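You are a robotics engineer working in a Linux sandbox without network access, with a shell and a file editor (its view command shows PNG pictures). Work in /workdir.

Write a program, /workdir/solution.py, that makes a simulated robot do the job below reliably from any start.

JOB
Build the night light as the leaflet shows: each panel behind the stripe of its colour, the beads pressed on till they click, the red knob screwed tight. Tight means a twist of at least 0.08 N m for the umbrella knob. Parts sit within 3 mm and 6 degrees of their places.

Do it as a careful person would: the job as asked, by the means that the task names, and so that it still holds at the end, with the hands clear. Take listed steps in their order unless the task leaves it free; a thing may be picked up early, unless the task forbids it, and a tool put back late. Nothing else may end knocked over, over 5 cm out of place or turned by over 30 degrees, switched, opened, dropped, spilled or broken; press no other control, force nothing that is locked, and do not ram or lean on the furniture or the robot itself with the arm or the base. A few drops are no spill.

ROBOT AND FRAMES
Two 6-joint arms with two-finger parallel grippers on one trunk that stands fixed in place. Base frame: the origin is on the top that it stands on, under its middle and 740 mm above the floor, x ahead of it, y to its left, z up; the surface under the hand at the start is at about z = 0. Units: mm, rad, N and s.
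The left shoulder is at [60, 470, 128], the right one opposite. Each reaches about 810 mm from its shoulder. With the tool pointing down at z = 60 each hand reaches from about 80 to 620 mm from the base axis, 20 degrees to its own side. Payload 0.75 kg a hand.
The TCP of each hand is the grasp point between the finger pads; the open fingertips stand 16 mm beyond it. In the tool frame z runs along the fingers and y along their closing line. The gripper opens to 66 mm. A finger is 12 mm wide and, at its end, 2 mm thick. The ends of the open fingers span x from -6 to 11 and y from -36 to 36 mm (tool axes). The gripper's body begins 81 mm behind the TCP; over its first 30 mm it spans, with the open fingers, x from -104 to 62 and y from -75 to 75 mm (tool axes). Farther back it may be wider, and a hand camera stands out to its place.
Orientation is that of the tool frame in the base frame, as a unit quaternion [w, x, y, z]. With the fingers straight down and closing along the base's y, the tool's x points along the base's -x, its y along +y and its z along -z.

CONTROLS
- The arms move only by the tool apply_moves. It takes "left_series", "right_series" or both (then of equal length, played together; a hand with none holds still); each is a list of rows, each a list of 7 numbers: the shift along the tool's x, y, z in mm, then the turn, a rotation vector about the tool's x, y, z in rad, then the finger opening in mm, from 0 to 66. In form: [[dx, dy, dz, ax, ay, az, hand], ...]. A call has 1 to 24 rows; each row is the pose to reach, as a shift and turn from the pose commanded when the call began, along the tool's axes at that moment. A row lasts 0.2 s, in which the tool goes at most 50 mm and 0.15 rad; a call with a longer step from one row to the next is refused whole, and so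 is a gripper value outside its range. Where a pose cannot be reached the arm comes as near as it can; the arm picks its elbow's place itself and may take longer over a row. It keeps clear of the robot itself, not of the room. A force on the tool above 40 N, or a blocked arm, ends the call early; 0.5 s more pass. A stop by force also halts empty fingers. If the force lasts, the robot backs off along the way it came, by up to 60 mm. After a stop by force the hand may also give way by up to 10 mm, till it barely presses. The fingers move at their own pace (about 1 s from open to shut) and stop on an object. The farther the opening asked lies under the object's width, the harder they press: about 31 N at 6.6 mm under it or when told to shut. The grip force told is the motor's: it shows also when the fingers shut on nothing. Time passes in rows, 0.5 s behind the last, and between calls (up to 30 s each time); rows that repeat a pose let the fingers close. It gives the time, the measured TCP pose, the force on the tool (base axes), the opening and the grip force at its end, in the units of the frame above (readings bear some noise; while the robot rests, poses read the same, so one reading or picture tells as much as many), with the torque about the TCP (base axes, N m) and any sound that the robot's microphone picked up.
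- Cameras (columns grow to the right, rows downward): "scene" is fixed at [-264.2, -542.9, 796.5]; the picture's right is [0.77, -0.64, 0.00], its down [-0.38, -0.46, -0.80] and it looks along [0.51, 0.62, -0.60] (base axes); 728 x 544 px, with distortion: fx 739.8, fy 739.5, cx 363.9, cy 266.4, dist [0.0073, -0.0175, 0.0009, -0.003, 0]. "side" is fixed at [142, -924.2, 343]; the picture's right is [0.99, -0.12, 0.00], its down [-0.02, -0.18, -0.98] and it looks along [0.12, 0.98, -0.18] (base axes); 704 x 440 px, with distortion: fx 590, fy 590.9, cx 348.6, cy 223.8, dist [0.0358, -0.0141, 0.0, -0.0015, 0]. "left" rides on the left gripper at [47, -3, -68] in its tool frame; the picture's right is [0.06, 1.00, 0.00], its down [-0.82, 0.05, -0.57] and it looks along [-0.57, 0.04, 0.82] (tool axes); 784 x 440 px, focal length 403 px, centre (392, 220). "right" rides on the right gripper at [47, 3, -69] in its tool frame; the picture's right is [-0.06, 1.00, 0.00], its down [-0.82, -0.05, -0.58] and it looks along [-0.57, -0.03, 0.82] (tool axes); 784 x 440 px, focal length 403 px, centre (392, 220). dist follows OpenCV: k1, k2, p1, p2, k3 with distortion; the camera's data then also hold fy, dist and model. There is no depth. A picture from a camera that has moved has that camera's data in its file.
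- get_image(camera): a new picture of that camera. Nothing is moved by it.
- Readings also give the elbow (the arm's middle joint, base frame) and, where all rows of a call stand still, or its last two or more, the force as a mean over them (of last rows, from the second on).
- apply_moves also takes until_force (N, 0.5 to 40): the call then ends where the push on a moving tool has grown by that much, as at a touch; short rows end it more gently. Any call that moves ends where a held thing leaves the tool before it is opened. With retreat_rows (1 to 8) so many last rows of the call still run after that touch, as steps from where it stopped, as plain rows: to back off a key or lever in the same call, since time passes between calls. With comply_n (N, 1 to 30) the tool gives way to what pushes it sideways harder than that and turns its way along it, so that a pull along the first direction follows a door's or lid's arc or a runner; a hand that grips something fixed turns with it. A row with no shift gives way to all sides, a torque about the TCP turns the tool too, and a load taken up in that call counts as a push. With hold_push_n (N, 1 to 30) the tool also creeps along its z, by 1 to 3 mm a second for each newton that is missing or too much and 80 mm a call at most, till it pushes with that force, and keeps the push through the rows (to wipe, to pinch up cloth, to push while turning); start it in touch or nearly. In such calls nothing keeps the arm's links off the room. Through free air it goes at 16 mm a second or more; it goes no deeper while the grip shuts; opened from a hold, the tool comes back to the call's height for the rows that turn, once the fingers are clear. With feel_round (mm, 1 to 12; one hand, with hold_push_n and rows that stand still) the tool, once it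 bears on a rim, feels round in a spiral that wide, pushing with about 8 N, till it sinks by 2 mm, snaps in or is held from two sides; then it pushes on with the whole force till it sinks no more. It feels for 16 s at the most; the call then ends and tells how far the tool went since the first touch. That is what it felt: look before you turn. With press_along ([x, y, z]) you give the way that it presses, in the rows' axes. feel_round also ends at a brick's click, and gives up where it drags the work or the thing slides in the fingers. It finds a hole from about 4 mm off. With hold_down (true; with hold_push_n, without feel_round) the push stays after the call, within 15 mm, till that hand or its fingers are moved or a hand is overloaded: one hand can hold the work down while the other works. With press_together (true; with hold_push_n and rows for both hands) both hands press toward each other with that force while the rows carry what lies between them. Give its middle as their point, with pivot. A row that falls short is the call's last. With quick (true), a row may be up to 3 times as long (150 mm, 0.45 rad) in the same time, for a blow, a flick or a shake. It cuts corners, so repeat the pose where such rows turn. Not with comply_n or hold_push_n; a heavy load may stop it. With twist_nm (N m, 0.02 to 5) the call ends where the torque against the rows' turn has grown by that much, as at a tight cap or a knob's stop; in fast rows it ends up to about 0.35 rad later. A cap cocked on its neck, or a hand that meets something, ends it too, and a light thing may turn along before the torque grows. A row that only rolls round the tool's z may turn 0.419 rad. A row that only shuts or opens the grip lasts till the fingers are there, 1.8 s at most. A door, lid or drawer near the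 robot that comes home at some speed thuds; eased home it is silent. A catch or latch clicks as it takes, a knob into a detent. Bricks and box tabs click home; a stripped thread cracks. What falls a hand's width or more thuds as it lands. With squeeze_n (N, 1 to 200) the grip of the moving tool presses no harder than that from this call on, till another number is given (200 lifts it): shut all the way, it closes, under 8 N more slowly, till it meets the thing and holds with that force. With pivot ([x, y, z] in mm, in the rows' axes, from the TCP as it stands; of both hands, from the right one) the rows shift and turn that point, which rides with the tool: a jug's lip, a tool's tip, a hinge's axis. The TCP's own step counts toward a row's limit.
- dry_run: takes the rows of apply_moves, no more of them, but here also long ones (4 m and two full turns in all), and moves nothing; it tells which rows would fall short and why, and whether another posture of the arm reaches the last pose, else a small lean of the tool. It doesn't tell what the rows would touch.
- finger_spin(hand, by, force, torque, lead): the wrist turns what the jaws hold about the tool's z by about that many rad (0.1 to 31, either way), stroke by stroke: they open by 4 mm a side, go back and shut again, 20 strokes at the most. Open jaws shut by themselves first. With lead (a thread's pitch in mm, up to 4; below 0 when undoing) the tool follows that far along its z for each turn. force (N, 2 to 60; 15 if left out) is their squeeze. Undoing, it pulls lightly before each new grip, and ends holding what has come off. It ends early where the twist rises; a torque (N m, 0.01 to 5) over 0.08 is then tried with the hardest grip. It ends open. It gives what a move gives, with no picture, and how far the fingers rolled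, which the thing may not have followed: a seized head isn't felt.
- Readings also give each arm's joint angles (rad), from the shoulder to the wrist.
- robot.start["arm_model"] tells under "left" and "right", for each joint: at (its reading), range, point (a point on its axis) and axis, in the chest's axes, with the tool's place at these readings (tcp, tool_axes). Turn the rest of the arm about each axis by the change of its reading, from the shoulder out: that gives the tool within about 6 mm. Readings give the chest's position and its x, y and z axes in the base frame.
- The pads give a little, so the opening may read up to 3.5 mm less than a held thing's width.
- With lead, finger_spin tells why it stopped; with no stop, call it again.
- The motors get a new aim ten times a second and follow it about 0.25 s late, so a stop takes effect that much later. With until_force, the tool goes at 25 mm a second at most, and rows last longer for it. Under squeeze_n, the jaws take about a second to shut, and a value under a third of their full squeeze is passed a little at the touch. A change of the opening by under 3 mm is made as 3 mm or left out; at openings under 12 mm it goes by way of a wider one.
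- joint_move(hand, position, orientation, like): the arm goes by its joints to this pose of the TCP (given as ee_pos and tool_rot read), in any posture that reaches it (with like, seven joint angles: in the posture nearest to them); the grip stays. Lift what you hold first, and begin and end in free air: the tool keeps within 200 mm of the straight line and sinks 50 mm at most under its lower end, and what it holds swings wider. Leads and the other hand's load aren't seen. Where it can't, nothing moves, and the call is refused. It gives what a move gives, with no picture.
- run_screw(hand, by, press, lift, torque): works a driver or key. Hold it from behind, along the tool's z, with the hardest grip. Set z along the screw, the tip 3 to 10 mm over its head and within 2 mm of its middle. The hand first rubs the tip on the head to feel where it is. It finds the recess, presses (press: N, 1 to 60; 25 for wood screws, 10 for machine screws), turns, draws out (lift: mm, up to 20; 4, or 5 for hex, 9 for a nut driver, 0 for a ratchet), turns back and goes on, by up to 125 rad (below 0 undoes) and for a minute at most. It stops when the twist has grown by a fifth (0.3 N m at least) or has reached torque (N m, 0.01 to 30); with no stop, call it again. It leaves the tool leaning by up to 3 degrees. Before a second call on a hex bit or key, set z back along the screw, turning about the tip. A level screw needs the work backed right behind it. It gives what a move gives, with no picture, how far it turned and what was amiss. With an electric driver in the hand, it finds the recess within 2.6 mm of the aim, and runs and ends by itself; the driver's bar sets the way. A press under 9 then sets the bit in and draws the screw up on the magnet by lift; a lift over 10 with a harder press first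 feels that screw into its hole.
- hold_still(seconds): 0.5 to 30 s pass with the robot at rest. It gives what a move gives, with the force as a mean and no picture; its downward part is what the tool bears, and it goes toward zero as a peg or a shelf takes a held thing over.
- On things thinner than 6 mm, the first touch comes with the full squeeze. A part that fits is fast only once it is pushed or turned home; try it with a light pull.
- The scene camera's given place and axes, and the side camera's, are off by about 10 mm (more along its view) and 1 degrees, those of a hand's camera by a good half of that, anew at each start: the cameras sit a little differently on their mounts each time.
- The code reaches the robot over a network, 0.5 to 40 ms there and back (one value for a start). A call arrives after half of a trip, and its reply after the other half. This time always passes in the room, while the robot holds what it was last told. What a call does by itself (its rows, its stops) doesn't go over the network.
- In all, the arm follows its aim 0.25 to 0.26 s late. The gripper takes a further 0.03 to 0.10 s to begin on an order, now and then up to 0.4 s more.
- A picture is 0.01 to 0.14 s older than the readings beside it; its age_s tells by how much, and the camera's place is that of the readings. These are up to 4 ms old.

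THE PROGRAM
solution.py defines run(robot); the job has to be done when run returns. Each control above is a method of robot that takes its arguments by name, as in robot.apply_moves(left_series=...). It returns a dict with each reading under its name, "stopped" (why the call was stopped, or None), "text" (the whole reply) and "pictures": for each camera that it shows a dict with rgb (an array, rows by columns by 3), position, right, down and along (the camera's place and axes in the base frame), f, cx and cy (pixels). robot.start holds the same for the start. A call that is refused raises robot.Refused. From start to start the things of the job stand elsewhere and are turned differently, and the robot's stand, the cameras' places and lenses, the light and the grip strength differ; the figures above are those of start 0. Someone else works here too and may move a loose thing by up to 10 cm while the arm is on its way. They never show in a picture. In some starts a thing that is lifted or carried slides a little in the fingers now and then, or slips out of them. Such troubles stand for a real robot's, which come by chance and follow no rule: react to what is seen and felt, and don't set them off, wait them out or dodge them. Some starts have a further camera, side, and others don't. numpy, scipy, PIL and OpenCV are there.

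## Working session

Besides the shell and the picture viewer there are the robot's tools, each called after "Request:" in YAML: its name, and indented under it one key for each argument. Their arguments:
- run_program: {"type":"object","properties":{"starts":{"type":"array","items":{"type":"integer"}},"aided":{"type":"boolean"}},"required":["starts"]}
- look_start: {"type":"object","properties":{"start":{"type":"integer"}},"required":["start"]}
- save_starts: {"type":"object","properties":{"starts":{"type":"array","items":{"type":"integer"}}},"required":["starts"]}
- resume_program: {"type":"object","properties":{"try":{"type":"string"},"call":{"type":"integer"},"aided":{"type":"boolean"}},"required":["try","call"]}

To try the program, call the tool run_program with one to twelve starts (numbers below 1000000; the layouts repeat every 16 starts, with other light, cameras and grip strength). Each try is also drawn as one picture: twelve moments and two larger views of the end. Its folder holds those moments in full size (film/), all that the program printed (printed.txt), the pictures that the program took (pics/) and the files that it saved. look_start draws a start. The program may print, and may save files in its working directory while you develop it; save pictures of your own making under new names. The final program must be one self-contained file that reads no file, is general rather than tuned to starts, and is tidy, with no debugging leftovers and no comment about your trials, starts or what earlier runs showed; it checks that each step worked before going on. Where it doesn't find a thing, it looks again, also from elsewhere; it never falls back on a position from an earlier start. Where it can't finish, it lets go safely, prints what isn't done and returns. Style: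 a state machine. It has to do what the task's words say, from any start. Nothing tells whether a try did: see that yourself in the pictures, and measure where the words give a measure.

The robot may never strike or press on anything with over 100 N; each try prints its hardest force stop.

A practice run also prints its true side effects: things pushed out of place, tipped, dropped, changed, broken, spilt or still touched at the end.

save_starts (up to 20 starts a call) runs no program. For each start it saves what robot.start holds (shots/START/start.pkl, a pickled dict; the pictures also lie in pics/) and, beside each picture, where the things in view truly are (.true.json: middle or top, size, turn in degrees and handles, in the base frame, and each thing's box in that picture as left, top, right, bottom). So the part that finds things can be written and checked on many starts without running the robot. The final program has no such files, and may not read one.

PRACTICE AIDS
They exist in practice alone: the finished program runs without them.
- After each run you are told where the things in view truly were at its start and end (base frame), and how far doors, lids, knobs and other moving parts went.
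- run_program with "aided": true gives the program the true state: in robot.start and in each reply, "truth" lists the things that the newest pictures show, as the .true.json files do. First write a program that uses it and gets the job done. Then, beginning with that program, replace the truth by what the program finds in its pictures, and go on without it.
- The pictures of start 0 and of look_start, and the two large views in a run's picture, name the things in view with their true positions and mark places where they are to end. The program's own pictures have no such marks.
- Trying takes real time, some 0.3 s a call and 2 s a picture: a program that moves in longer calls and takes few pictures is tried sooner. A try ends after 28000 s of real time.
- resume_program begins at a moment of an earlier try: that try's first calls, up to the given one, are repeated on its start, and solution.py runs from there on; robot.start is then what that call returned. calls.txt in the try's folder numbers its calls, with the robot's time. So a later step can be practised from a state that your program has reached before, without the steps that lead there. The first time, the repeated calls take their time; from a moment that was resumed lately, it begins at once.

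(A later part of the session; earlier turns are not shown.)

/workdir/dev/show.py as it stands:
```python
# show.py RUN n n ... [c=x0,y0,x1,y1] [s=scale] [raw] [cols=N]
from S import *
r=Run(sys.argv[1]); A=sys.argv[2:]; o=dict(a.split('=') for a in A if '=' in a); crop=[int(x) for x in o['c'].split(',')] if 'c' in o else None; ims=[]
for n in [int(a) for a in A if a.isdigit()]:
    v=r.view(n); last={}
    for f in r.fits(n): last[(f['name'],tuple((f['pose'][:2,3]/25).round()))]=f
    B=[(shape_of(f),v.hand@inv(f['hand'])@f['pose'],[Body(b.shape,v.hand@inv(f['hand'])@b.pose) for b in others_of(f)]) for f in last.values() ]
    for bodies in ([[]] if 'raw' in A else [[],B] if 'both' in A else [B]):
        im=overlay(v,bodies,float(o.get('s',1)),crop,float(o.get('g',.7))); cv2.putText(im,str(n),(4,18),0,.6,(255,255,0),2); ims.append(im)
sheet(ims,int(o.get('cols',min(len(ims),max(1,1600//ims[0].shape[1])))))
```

```bash
cd /workdir; cat > dev/seq.sh <<'E'
#!/bin/bash
grep -e '^==' -e '>>' /workdir/runs/$1*/trace.txt | awk '/^==/{printf "%s:%s ", $2,$5; if($5=="advance")print $6,$7,$8} />>/{print "\n" substr($0,1,110)}' | tail -${2:-100}
E
chmod +x dev/seq.sh; dev/seq.sh 023_start47 12; awk '/^== .* bring knob/{p=1} p{print}' runs/023_start47/trace.txt | grep -v -e sway | cut -c1-260 | head -60
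```

```text
530:recover 531:inspect 
  >> knob, inspect: the part does not sit right
544:recover 545:choose 545:approach 548:take 556:bring 559:line_up 562:insert 567:line_up 573:insert 578:line_up 590:insert 595:line_up 607:insert 612:line_up 615:insert 
  >> knob, insert: the part does not go in
619:recover 622:bring 622:set_down 
  >> knob, set_down: there is no place to put the part down
622:recover 625:bring 625:set_down 
  >> knob, set_down: there is no place to put the part down
625:recover 628:bring 628:give_up 
  >> Not done: knob

  >> left 1 calls 633 sim 739.6 real 991
== 516 t=543 real=700 bring knob 0
  move#517 travel x16 to [303.4 185.9 174. ] err [ 0.17  0.41 -1.42  0.14 -0.22 -0.16] F [ 4.2 -6.   1.2] gap 41.2 off [ 0.25  0.46 21.58]
    fit#519 locate_held knob v1 s0.80 n240 [-0.   -0.02  0.01 -0.04 -0.02  0.05]
    fit#519 locate_held knob v1 s0.80 n239 [-0.08 -0.01 -0.13 -0.06 -0.56  0.05]
    fit#519 locate_held knob v1 s0.80 n239 [-0.08 -0.01  0.11 -0.05 -0.27  0.06]
    fit#519 review roof v1 s0.84 n63 [-0.54 -0.01 -0.09  0.04 -0.03  0.02]
== 519 t=548 real=706 line_up knob 0
  move#520 line_up x1 to [303.5 185.4 168.1] err [-0.51  0.1  -0.34 -0.11  0.    0.04] F [1.4 1.  1.8] gap 41.2 off [-0.51  0.05 16.66]
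  move#521 line_up x2 to [303.5 185.4 162.6] err [ 0.09 -0.24 -0.23 -0.04 -0.08  0.04] F [-0.2 -0.2  1.8] gap 41.2 off [ 0.12 -0.26 11.27]
    fit#522 locate_held knob v1 s0.84 n238 [ 0.    0.01  0.02  0.03 -0.02 -0.01]
    fit#522 locate_held knob v1 s0.84 n238 [-0.06  0.02 -0.13  0.01 -0.83 -0.03]
    fit#522 locate_held knob v1 s0.84 n238 [-0.05  0.02 -0.74  0.01 -2.15 -0.03]
    fit#522 review roof v1 s0.95 n56 [-0.2  -0.09  0.15  0.06 -0.08 -0.01]
== 522 t=550 real=708 insert knob 0
  move#523 lower_to x2 to [303.5 185.1 156.3] err [ 0.32 -0.37  1.94 -0.14 -0.13  0.04] F [ 0.9 -0.6  9.8] gap 41.2 off [ 0.37 -0.43  6.94]
    fit#524 locate_held knob v1 s0.83 n239 [-0.01 -0.01  0.01 -0.02 -0.01 -0.02]
    fit#524 locate_held knob v1 s0.83 n240 [-0.05 -0.   -0.18 -0.04 -0.41 -0.02]
    fit#524 locate_held knob v1 s0.83 n240 [-0.04 -0.   -0.78 -0.03 -2.   -0.02]
    fit#524 review roof v1 s1.00 n55 [-0.09  0.15  0.23  0.06 -0.06  0.02]
  move#525 lower_to7 x1 to [304.  185.1 156.4] err [-0.46 -0.38 -0.55  0.08 -0.24 -0.03] F [-1.1 -0.3  7.1] gap 41.2 off [-0.37 -0.35  4.45]
    fit#526 locate_held knob v1 s0.81 n241 [-0.04  0.02  0.   -0.07  0.03  0.04]
    fit#526 locate_held knob v1 s0.81 n242 [-0.08  0.02 -0.19 -0.05 -0.63  0.06]
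    fit#526 locate_held knob v1 s0.82 n242 [-0.07  0.02 -0.79 -0.04 -1.68  0.07]
    fit#526 review roof v1 s0.97 n60 [-0.41  0.19  0.02  0.07 -0.08 -0.12]
  move#527 lower_to x1 to [303.8 186.5 155.8] err [-0.87 -0.9   0.52  0.2  -0.08 -0.23] F [ 2.9 -4.9  0.3] gap 41.2 off [-0.84 -0.83  5.12]
    fit#528 locate_held knob v1 s0.79 n239 [-0.02 -0.01  0.01  0.02  0.02 -0.09]
    fit#528 locate_held knob v1 s0.79 n240 [-0.03 -0.01 -0.21  0.05 -0.36 -0.09]
    fit#528 locate_held knob v1 s0.77 n240 [-0.02 -0.01 -0.82  0.03 -1.7  -0.11]
    fit#528 review roof v1 s0.97 n60 [ 0.05  0.13  0.38  0.08 -0.11 -0.13]
== 528 t=554 real=717 screw knob 0
  !! 529 finger_spin None fingers rolled: 14.312 | strokes: 6
    fit#530 locate knob v1 s0.29 n263 [-0.04  0.27 -0.88 -0.4   0.03 -2.16]
    fit#530 locate knob v1 s0.18 n273 [ 0.21  0.3  -0.25 -0.1   0.25 -1.54]
    fit#530 locate knob v1 s0.32 n273 [-0.02  0.22  0.11 -0.18  0.1   3.85]
  >> knob, screw: the knob is not to be seen on the stud
== 530 t=626 real=790 recover knob 0
  move#531 get_clear x1 to [301.7 185.6 167.9] err [-1.21 -0.01  5.34 -1.17 -0.84 -0.25] F [ 1.3 -1.2 -3.5] gap 66.0
== 531 t=627 real=791 inspect knob 0
    fit#532 review roof v1 s1.00 n68 [-0.01  0.31  0.02 -0.03  0.08 -0.2 ]
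    fit#532 locate_over knob v1 s0.37 n283 [-0.4   0.68 -2.38  0.08 -0.2  -2.48]
    fit#532 locate_over knob v1 s0.40 n283 [ 0.29  0.33 -1.77 -0.15 -0.52 -3.24]
  move#535 travel x56 to [285.7 134.6 269.1] err [-3.07  1.66  8.48 -1.19 -0.93 -0.43] F [-2.1  6.3 -5.2] gap 66.0
    fit#537 review roof v1 s0.99 n107 [-0.29  0.03  0.21  0.01 -0.18 -0.08]
    fit#537 locate_over knob v1 s0.80 n297 [ 2.24  0.75 -4.33 -0.11  0.43 -6.26]
    fit#537 locate_over knob v1 s0.85 n297 [ 2.63  0.92 -4.38 -0.34  0.3  -6.97]
  move#539 travel x48 to [321.3 237.3 269.1] err [ 0.31  0.64 -0.66  0.2   0.12 -0.06] F [ 5.  -3.4  2. ] gap 66.0
    fit#541 review roof v1 s0.85 n121 [-0.06 -0.22  0.6   0.03  0.01 -0.07]
    fit#541 locate_over knob v1 s0.86 n297 [-2.6  -0.79 -4.61  0.05 -0.4  -6.56]
    fit#541 locate_over knob v1 s0.88 n297 [-3.06 -1.06 -4.59  0.1  -0.1  -7.  ]
  move#542 travel x16 to [252.1 203.8 269.1] err [-0.19 -0.41 -0.16 -0.01  0.22 -0.05] F [ 3.1 -4.4  2.9] gap 66.0
    fit#544 review roof v1 s0.96 n116 [-0.11 -0.03  0.15 -0.03  0.05  0.04]
    fit#544 locate_over knob v1 s0.83 n297 [ 0.73 -2.33 -4.48  0.31  0.1  -6.55]
    fit#544 locate_over knob v1 s0.85 n297 [ 0.92 -2.77 -4.46 -0.02  0.26 -7.06]
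  >> knob, inspect: the part does not sit right
== 544 t=663 real=814 recover knob 0
  move#545 get_clear x1 to [249.8 204.5 278.7] err [ 0.32  0.96  0.65 -0.05 -0.08  0.23] F [ 0.7 -0.6 -2.1] gap 66.0
== 545 t=664 real=815 choose knob 0
== 545 t=664 real=815 approach knob 0
  move#546 travel x6 to [306.1 184.8 194.3] err [-0.31 -0.67  0.96 -0.1  -0.2   0.26] F [-4.1  2.8 -2.1] gap 62.1
    fit#548 locate knob v1 s0.87 n309 [-0.15 -0.16  0.01 -0.29 -0.13 -0.58]
```

```bash
cd /workdir; for s in 45 46 48 49 50; do echo "# $s"; awk '/^== .* insert knob/{p=1} /finish/{p=0} p{print}' runs/023_start$s/trace.txt | grep -v -e sway -e locate_held -e review| cut -c1-200; done; cd dev; python3 show.py 023_start47 528 530 532 537 both cols=2
```

```text
# 45
== 486 t=495 real=656 insert knob 0
  move#487 lower_to x2 to [293.9 191.3 155.2] err [ 0.15  0.2   1.14 -0.07 -0.17  0.06] F [0.3 0.8 2.6] gap 40.9 off [0.22 0.17 6.14]
  move#489 lower_to x1 to [292.8 192.  154.9] err [ 0.26 -0.63  0.72 -0.16  0.08  0.02] F [ 0.  -1.5  1.1] gap 40.9 off [ 0.22 -0.7   5.32]
== 490 t=498 real=661 screw knob 0
  !! 491 finger_spin None fingers rolled: 15.533 | strokes: 6
    fit#492 locate knob v1 s0.22 n279 [-0.49  0.48 -0.4   0.1  -0.03  0.44]
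    fit#492 locate knob v1 s0.89 n263 [-0.94  1.18 -0.61 -0.2  -0.1  -1.29]
    fit#492 locate knob v1 s0.20 n279 [-0.05 -0.23  0.08 -0.19  0.35 -0.37]
== 492 t=558 real=732 regrip knob 0
  move#493 regrip x20 to [292.1 191.6 161.5] err [ 0.54 -0.94  1.35 -0.17 -0.25 -0.22] F [-1.8  1.3 -2.2] gap 66.0
  move#495 regrip x3 to [292.1 191.6 153.5] err [ 0.6  -0.11  0.27 -0.12  0.12  0.11] F [-0.5  0.   1.5] gap 66.0
== 495 t=565 real=737 screw knob 0
  !! 496 finger_spin None fingers rolled: 11.868 | strokes: 5
    fit#497 locate knob v1 s0.77 n267 [ 0.35  0.01 -0.16 -0.05 -0.07 -2.16]
    fit#497 locate knob v1 s0.19 n273 [-0.1  -0.07 -0.01 -0.05  0.18  0.12]
    fit#497 locate knob v1 s0.20 n273 [ 0.15  0.38  0.01  0.11 -0.08  1.7 ]
== 497 t=638 real=805 regrip knob 0
  move#498 regrip x22 to [291.7 190.9 159.5] err [-0.75  0.25  6.23 -0.92 -0.81 -0.08] F [ 1.2 -0.8 -0.4] gap 65.5
  move#500 regrip x3 to [291.7 190.9 151.5] err [ 0.15  0.44 -0.38  0.3   0.21  0.16] F [-1.7  1.6  1.1] gap 65.5
== 500 t=645 real=809 screw knob 0
  !! 501 finger_spin the twist at the wrist rose to the torque asked for fingers rolled: 10.647 | strokes: 6 | stopped: the twist at the wrist rose to the torque asked for
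    fit#502 locate knob v1 s0.26 n272 [-0.19  0.21  0.18 -0.15 -0.15 -1.03]
    fit#502 locate knob v1 s0.22 n273 [ 0.09 -0.25  0.24  0.08  0.04  2.23]
    fit#502 locate knob v1 s0.88 n272 [ 0.51 -0.31  0.08 -0.11 -0.12  2.52]
  move#504 get_clear x3 to [296.6 184.4 195.7] err [-0.78  1.31  0.08  0.11  0.04  0.23] F [-0.1 -1.1 -3.3] gap 65.5
== 504 t=735 real=901 advance knob 0
# 46
== 665 t=870 real=1040 insert knob 0
  !! 666 apply_moves None stops so far: 7, the hardest at 59 N
  move#666 lower_to x2 to [306.5 181.2 157.1] err [ 0.18 -0.08  0.29 -0.06 -0.21 -0.07] F [ 0.7 -0.7  2.9] gap 41.0 off [ 0.26 -0.1   5.29]
  !! 668 apply_moves None stops so far: 7, the hardest at 59 N
  move#668 lower_to x1 to [306.4 182.1 157. ] err [ 0.15 -1.24  0.17 -0.24 -0.11 -0.06] F [ 0.6 -1.1  3.6] gap 41.0 off [ 0.2  -1.33  4.77]
== 669 t=872 real=1045 screw knob 0
  !! 670 finger_spin None stops so far: 7, the hardest at 59 N | fingers rolled: 11.537 | strokes: 6
    fit#671 locate knob v1 s0.15 n262 [-0.46 -0.02  0.07 -0.05 -0.25  1.45]
    fit#671 locate knob v1 s0.87 n262 [ 0.09  0.5   0.05 -0.32  0.07  5.46]
    fit#671 locate knob v1 s0.36 n278 [ 0.45 -0.09  0.2  -0.4  -0.07 -5.54]
== 671 t=940 real=1134 regrip knob 0
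  !! 672 apply_moves None stops so far: 7, the hardest at 59 N
  move#672 regrip x21 to [304.6 182.5 162.4] err [ 2.6  -0.46  8.12 -0.74 -1.13  0.02] F [ 2.6 -3.3 -1.6] gap 66.0
  !! 673 joint_move None stops so far: 7, the hardest at 59 N
  !! 674 apply_moves None stops so far: 7, the hardest at 59 N
  move#674 regrip x2 to [304.6 182.5 154.4] err [ 0.16 -0.75 -0.44 -0.13  0.09 -0.16] F [0.2 0.1 2.6] gap 66.0
== 674 t=947 real=1139 screw knob 0
  !! 675 finger_spin None stops so far: 7, the hardest at 59 N | fingers rolled: 9.774 | strokes: 8
    fit#676 locate knob v1 s0.89 n263 [-0.08  0.31  0.06 -0.27  0.08 -8.12]
    fit#676 locate knob v1 s0.19 n278 [-0.13 -0.27  0.15  0.29  0.23 -0.34]
    fit#676 locate knob v1 s0.87 n264 [ 0.25  0.9   0.06 -0.19  0.22  6.88]
== 676 t=1013 real=1225 regrip knob 0
  !! 677 apply_moves None stops so far: 7, the hardest at 59 N
  move#677 regrip x19 to [304.5 181.2 160.9] err [ 0.87  1.3   6.08 -0.64 -0.44  0.2 ] F [-0.4 -0.3 -3.4] gap 63.2
  !! 678 joint_move None stops so far: 7, the hardest at 59 N
  !! 679 apply_moves None stops so far: 7, the hardest at 59 N
  move#679 regrip x2 to [304.5 181.2 152.9] err [ 0.89  0.31 -0.58  0.07 -0.22  0.18] F [ 1.5 -1.9  2.3] gap 63.2
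== 679 t=1020 real=1228 screw knob 0
  !! 680 finger_spin None stops so far: 7, the hardest at 59 N | fingers rolled: 14.835 | strokes: 6
    fit#681 locate knob v1 s0.87 n263 [-0.22  0.36 -0.14 -0.21  0.01  9.65]
    fit#681 locate knob v1 s0.88 n263 [-0.47  0.14 -0.14 -0.21  0.04 -5.35]
    fit#681 locate knob v1 s0.17 n279 [-0.4  -0.27  0.7  -0.22 -0.17  0.63]
== 681 t=1090 real=1303 regrip knob 0
  !! 682 apply_moves None stops so far: 7, the hardest at 59 N
  move#682 regrip x20 to [305.4 182.2 158.5] err [-0.42  0.13  5.22 -0.37 -0.25  0.1 ] F [ 1.3 -1.  -2.9] gap 66.0
  !! 683 joint_move None stops so far: 7, the hardest at 59 N
  !! 684 apply_moves None stops so far: 7, the hardest at 59 N
  move#684 regrip x2 to [305.4 182.2 150.5] err [ 0.07  0.65 -1.17  0.01 -0.08  0.18] F [0.8 0.5 2.4] gap 66.0
== 684 t=1096 real=1307 screw knob 0
  !! 685 finger_spin the twist at the wrist rose to the torque asked for stops so far: 7, the hardest at 59 N | fingers rolled: 1.78 | strokes: 3 | stopped: the twist at the wrist rose to the torque a
    fit#686 locate knob v1 s0.15 n278 [-0.15 -0.35  0.28  0.04 -0.1   0.36]
    fit#686 locate knob v1 s0.69 n263 [-0.12  0.02  0.01 -0.14  0.06  5.75]
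    fit#686 locate knob v1 s0.69 n263 [ 0.24  0.32  0.01 -0.14  0.08 -9.24]
  !! 687 joint_move None stops so far: 7, the hardest at 59 N
  !! 688 apply_moves None stops so far: 7, the hardest at 59 N
  move#688 get_clear x3 to [306.1 183.2 186.5] err [-0.26  0.57 -2.73  0.35  0.32 -0.05] F [ 0.6 -0.7 -3.6] gap 63.4
== 688 t=1117 real=1335 advance knob 0
# 48
== 527 t=522 real=673 insert knob 0
  move#528 lower_to x2 to [308.9 185.3 155.4] err [ 0.55 -0.79 -0.39  0.08 -0.05  0.23] F [ 0.6 -0.3  2.7] gap 41.1 off [ 0.58 -0.76  4.61]
  move#530 lower_to x1 to [308.7 186.1 155.3] err [ 0.38 -1.19 -0.23 -0.09 -0.08 -0.28] F [ 5.4 -6.1  1.8] gap 41.1 off [ 0.41 -1.22  4.37]
== 531 t=524 real=678 screw knob 0
  !! 532 finger_spin None fingers rolled: 15.184 | strokes: 6
    fit#533 locate knob v1 s0.22 n273 [ 0.02  0.27  0.39 -0.01 -0.   -0.87]
    fit#533 locate knob v1 s0.17 n272 [-0.32 -0.22  0.8  -0.09  0.03  2.75]
    fit#533 locate knob v1 s0.77 n288 [ 0.31  0.12 -0.22 -0.29 -0.09  3.05]
== 533 t=596 real=755 regrip knob 0
  move#534 regrip x20 to [306.9 186.4 161.1] err [ 0.62 -1.09  4.78 -0.3  -0.33 -0.6 ] F [-2.5  2.8 -2.8] gap 66.0
  move#536 regrip x3 to [306.9 186.4 153.1] err [ 0.05 -0.18 -0.2   0.03  0.01 -0.09] F [-0.1 -0.3  3.6] gap 66.0
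== 536 t=602 real=759 screw knob 0
  !! 537 finger_spin None fingers rolled: 8.727 | strokes: 5
    fit#538 locate knob v1 s0.81 n294 [ 0.15  0.7  -0.04 -0.25  0.01 -1.57]
    fit#538 locate knob v1 s0.19 n266 [ 0.12  0.02 -0.13  0.1   0.   -2.09]
    fit#538 locate knob v1 s0.19 n273 [-0.13 -0.02  0.22 -0.1   0.09  1.27]
== 538 t=677 real=824 regrip knob 0
  move#539 regrip x20 to [307.5 185.4 159.7] err [-0.14 -0.29  8.02 -1.05 -0.68 -0.01] F [-0.6  0.3 -2.9] gap 65.4
  move#541 regrip x3 to [307.5 185.4 151.7] err [ 0.17  0.69 -0.48  0.14 -0.07  0.14] F [ 2.  -0.6  3.1] gap 65.4
== 541 t=684 real=828 screw knob 0
  !! 542 finger_spin None fingers rolled: 7.191 | strokes: 4
    fit#543 locate knob v1 s0.78 n280 [ 0.89  0.87  0.21 -0.32 -0.04 -5.44]
    fit#543 locate knob v1 s0.17 n258 [-0.15  0.19  0.24  0.09  0.12  1.63]
    fit#543 locate knob v1 s0.23 n273 [ 0.5   0.15 -0.13 -0.1  -0.06  3.12]
== 543 t=744 real=884 regrip knob 0
  move#545 regrip x26 to [307.8 186.3 158.8] err [-0.17  0.2   7.03 -0.85 -0.71  0.05] F [ 0.3  0.2 -3.2] gap 66.0
  move#547 regrip x3 to [307.8 186.3 150.8] err [ 0.45 -0.09  0.16  0.02  0.03  0.05] F [ 0.5 -1.3  3.1] gap 66.0
== 547 t=752 real=888 screw knob 0
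  !! 548 finger_spin the twist at the wrist rose to the torque asked for fingers rolled: 6.807 | strokes: 5 | stopped: the twist at the wrist rose to the torque asked for
    fit#549 locate knob v1 s0.16 n273 [ 0.01 -0.02  0.24 -0.01  0.05 -1.89]
    fit#549 locate knob v1 s0.73 n281 [-0.64  0.27 -0.05 -0.24  0.08  3.95]
    fit#549 locate knob v1 s0.19 n273 [ 0.12  0.38 -0.22 -0.17  0.03 -3.36]
  move#551 get_clear x3 to [308.2 183.9 190.8] err [ 0.79 -0.02 -2.19  0.13  0.22  0.12] F [-0.2  0.  -4.6] gap 65.7
== 551 t=826 real=973 advance knob 0
# 49
== 513 t=516 real=657 insert knob 0
  move#514 lower_to x2 to [303.5 183.2 157.4] err [ 0.16 -0.01 -0.12  0.07  0.17 -0.04] F [1.1 0.1 2.2] gap 41.0 off [0.09 0.03 4.88]
  move#516 lower_to x1 to [303.6 184.2 156.9] err [ 0.02 -0.61  0.1   0.02 -0.05 -0.02] F [ 5.  -5.2  1.5] gap 41.0 off [ 0.04 -0.6   4.7 ]
== 517 t=518 real=662 screw knob 0
  !! 518 finger_spin None fingers rolled: 11.519 | strokes: 5
    fit#519 locate knob v1 s0.13 n261 [-0.1  -0.    0.26 -0.07 -0.12  1.48]
    fit#519 locate knob v1 s0.77 n257 [ 0.01  1.04 -0.26 -0.3  -0.02  1.79]
    fit#519 locate knob v1 s0.17 n271 [-0.01 -0.23  0.35 -0.34 -0.11 -0.74]
== 519 t=581 real=719 regrip knob 0
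  move#520 regrip x21 to [303.  184.3 162.2] err [ 1.09 -0.83  4.27 -0.3  -0.29 -0.29] F [-2.9  3.6 -2.5] gap 65.9
  move#522 regrip x3 to [303.  184.3 154.2] err [ 0.6  -0.34 -0.57  0.15 -0.02  0.23] F [ 0.8 -0.9  2.8] gap 65.9
== 522 t=588 real=723 screw knob 0
  !! 523 finger_spin None fingers rolled: 14.835 | strokes: 6
    fit#524 locate knob v1 s0.11 n278 [-0.16  0.31  0.29 -0.04 -0.03  0.64]
    fit#524 locate knob v1 s0.69 n261 [-0.03  0.39  0.22 -0.37  0.04 -3.37]
    fit#524 locate knob v1 s0.10 n267 [ 0.17  0.41 -0.19  0.11 -0.03  1.11]
== 524 t=648 real=788 regrip knob 0
  move#525 regrip x20 to [302.6 184.1 160. ] err [ 0.89 -0.74  6.78 -1.1  -0.72  0.15] F [ 1.7 -1.6 -2.5] gap 65.9
  move#527 regrip x2 to [302.6 184.1 152. ] err [ 0.79 -0.63 -0.53  0.19  0.04  0.17] F [0.4 0.1 1.9] gap 65.9
== 527 t=655 real=791 screw knob 0
  !! 528 finger_spin the grip shut on nothing fingers rolled: 11.083 | strokes: 5 | stopped: the grip shut on nothing
    fit#529 locate knob v1 s0.14 n197 [ 0.28  0.07  0.19 -0.07 -0.04 -0.99]
    fit#529 locate knob v1 s0.84 n172 [ 0.29 -0.39 -0.4  -0.15 -0.03  5.13]
    fit#529 locate knob v1 s0.16 n190 [ 0.14  0.27  0.2  -0.01 -0.02 -1.78]
== 529 t=732 real=880 regrip knob 0
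  move#530 travel x17 to [304.6 181.4 184.9] err [ 1.26  0.4   1.97 -0.46 -0.32  0.2 ] F [-1.6  1.  -0.2] gap 62.4
    fit#532 locate knob v1 s0.83 n305 [-0.13 -0.   -0.63 -0.1  -0.08 -0.45]
    fit#532 locate knob v1 s0.20 n300 [ 0.1   0.31  0.38  0.17 -0.05 -0.98]
    fit#532 locate knob v1 s0.21 n280 [ 0.07 -0.1   0.13  0.09  0.01  1.48]
  move#533 regrip x3 to [304.  182.3 157.2] err [-0.56 -0.11  0.86  0.04  0.12  0.23] F [ 2.  -0.5  2.8] gap 62.4
  move#535 regrip x2 to [304.  182.3 149.2] err [-0.44 -0.05 -0.03  0.05  0.12 -0.01] F [-0.7 -0.7  2.1] gap 62.4
== 535 t=740 real=887 screw knob 0
  !! 536 finger_spin the twist at the wrist rose to the torque asked for fingers rolled: 0.122 | strokes: 2 | stopped: the twist at the wrist rose to the torque asked for
    fit#537 locate knob v1 s0.84 n263 [ 0.62  0.82  1.03 -0.03 -0.16 -4.12]
    fit#537 locate knob v1 s0.10 n260 [-0.15  0.31 -0.09 -0.12 -0.04 -1.51]
    fit#537 locate knob v1 s0.15 n278 [ 0.26  0.16  0.59 -0.11 -0.19 -0.01]
  move#539 get_clear x3 to [304.5 183.2 187.5] err [-0.39  1.12 -1.42 -0.01  0.01 -0.06] F [ 0.3  0.2 -3.2] gap 62.5
== 539 t=756 real=911 advance knob 0
# 50
== 511 t=506 real=637 insert knob 0
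  move#512 lower_to x2 to [294.9 240.2 156.2] err [-0.49 -0.25  2.59 -0.11 -0.24  0.12] F [ 0.7 -0.1  9.6] gap 40.9 off [-0.4  -0.3   7.59]
  move#514 lower_to7 x1 to [295.2 239.9 155.9] err [-0.54 -0.14 -0.09  0.03 -0.02 -0.03] F [ 0.2 -0.8  9.8] gap 40.9 off [-0.53 -0.13  4.91]
  move#516 lower_to x1 to [293.8 240.7 155.4] err [ 0.53 -0.75  0.69 -0.17 -0.09 -0.02] F [ 4.6 -5.7  2.9] gap 40.9 off [ 0.56 -0.82  5.29]
== 517 t=509 real=646 screw knob 0
  !! 518 finger_spin None fingers rolled: 3.613 | strokes: 5
    fit#519 locate knob v1 s0.17 n260 [-0.03  0.12 -0.09  0.15 -0.36  0.81]
    fit#519 locate knob v1 s0.30 n227 [ 0.09 -0.13 -0.13 -0.03  0.35  5.19]
    fit#519 locate knob v1 s0.73 n261 [ 0.91 -0.44 -0.14 -0.23  0.09 -6.85]
== 519 t=578 real=698 regrip knob 0
  move#520 regrip x23 to [292.5 240.4 164. ] err [ 1.09 -1.1   4.9  -0.72 -0.5  -0.62] F [ 0.3  0.7 -4.1] gap 65.5
  move#522 regrip x3 to [292.5 240.4 156. ] err [-0.55 -0.28  0.37  0.12  0.05  0.04] F [ 1.4 -0.5  2.7] gap 65.5
== 522 t=585 real=702 screw knob 0
  !! 523 finger_spin None fingers rolled: 8.727 | strokes: 4
    fit#524 locate knob v1 s0.79 n263 [ 0.35  1.09 -0.27 -0.23  0.03 -2.55]
    fit#524 locate knob v1 s0.14 n279 [-0.01 -0.22  0.3  -0.13  0.1  -2.65]
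    fit#524 locate knob v1 s0.15 n278 [-0.04 -0.01  0.37 -0.13  0.09  1.46]
== 524 t=646 real=753 regrip knob 0
  move#525 regrip x20 to [292.8 239.6 162.4] err [ 0.18  0.11  7.67 -0.69 -0.58  0.14] F [ 1.6 -1.4 -2. ] gap 66.0
  move#527 regrip x3 to [292.8 239.6 154.4] err [-0.42  1.04  0.11 -0.06 -0.15 -0.02] F [0.3 0.4 2.7] gap 66.0
== 527 t=652 real=757 screw knob 0
  !! 528 finger_spin None fingers rolled: 6.336 | strokes: 7
    fit#529 locate knob v1 s0.23 n259 [-0.25  0.17  0.47 -0.09  0.13  5.48]
    fit#529 locate knob v1 s0.79 n262 [-0.35  0.34  0.24 -0.34  0.12 -4.7 ]
    fit#529 locate knob v1 s0.18 n260 [ 0.01  0.37 -0.43  0.23  0.35 -0.36]
== 529 t=730 real=820 regrip knob 0
  move#530 regrip x20 to [293.6 239.6 161.6] err [-0.18 -0.64  3.37 -0.5  -0.14 -0.6 ] F [-0.4 -0.5 -3.1] gap 65.5
  move#532 regrip x3 to [293.6 239.6 153.6] err [-0.68 -0.15  0.26 -0.11  0.17 -0.16] F [0.8 0.3 2.9] gap 65.5
== 532 t=737 real=823 screw knob 0
  !! 533 finger_spin None fingers rolled: 3.543 | strokes: 5
    fit#534 locate knob v1 s0.14 n227 [ 0.34  0.24 -0.24 -0.    0.15 -2.56]
    fit#534 locate knob v1 s0.13 n260 [-0.2   0.08  0.08 -0.1   0.09  1.24]
    fit#534 locate knob v1 s0.75 n260 [-0.3  -0.83  0.21 -0.24  0.24 -1.89]
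== 534 t=807 real=881 regrip knob 0
  move#536 travel x38 to [292.7 239.9 188.2] err [ 0.75 -1.08  0.66 -0.23 -0.24 -0.47] F [ 0.8 -1.8  2.4] gap 61.9
    fit#538 locate knob v1 s0.87 n309 [-0.01 -0.11 -1.11 -0.06  0.06 -0.03]
    fit#538 locate knob v1 s0.21 n309 [ 0.05 -0.03 -0.32  0.19 -0.03 -3.24]
    fit#538 locate knob v1 s0.22 n301 [ 0.52 -0.21  0.7  -0.06 -0.04  1.31]
  move#539 regrip x3 to [295.5 239.1 160.1] err [ 1.12 -0.86  1.51 -0.11  0.01 -0.29] F [ 0.  -0.6  2.3] gap 61.9
  move#541 regrip x3 to [295.5 239.1 152.1] err [ 0.53  0.01  0.16  0.1  -0.05  0.23] F [0.4 0.1 3.6] gap 61.9
== 541 t=822 real=892 screw knob 0
  !! 542 finger_spin None fingers rolled: 6.37 | strokes: 5
    fit#543 locate knob v1 s0.65 n261 [-0.61 -0.35  0.88 -0.23  0.22 -0.6 ]
    fit#543 locate knob v1 s0.18 n262 [-0.46 -0.13  1.01 -0.29  0.   -1.63]
    fit#543 locate knob v1 s0.11 n262 [-0.01 -0.16  0.23  0.11  0.19  0.13]
== 543 t=891 real=963 regrip knob 0
  move#544 regrip x23 to [292.7 240.7 160. ] err [ 0.43 -0.46  2.69 -0.43 -0.38 -0.4 ] F [ 1.8 -1.9 -1.9] gap 66.0
  move#546 regrip x2 to [292.7 240.7 152. ] err [-0.47  0.63 -0.22 -0.03 -0.12  0.11] F [ 0.5 -0.7  2.2] gap 66.0
== 546 t=898 real=967 screw knob 0
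  !! 547 finger_spin None fingers rolled: 7.051 | strokes: 5
    fit#548 locate knob v1 s0.15 n259 [ 0.11  0.05  0.22 -0.06 -0.03  1.05]
    fit#548 locate knob v1 s0.75 n261 [-0.63 -0.51  0.28 -0.13  0.2  -4.73]
    fit#548 locate knob v1 s0.15 n262 [ 0.09 -0.11 -0.07  0.4   0.04 -0.58]
== 548 t=971 real=1033 regrip knob 0
  move#549 regrip x21 to [292.9 239.7 159.2] err [ 0.08 -0.83  1.97 -0.19 -0.05 -0.09] F [ 0.6 -0.7 -4.1] gap 66.0
  move#551 regrip x2 to [292.9 239.7 151.2] err [-1.05  0.13 -0.73 -0.27 -0.14  0.08] F [ 0.5 -1.3  2.1] gap 66.0
== 551 t=978 real=1036 screw knob 0
  !! 552 finger_spin the twist at the wrist rose to the torque asked for fingers rolled: 2.81 | strokes: 4 | stopped: the twist at the wrist rose to the torque asked for
    fit#553 locate knob v1 s0.17 n261 [-0.07  0.17  0.5  -0.04  0.09  0.36]
    fit#553 locate knob v1 s0.78 n263 [-0.7  -0.13 -0.44  0.02 -0.09  5.08]
    fit#553 locate knob v1 s0.25 n273 [-0.09  0.27  0.53 -0.07 -0.07 -3.59]
  move#555 get_clear x3 to [296.8 237.9 190.7] err [-1.07  0.99 -2.99  0.04 -0.05  0.25] F [ 2.6 -0.5 -3.5] gap 65.7
== 555 t=1027 real=1088 advance knob 0
```

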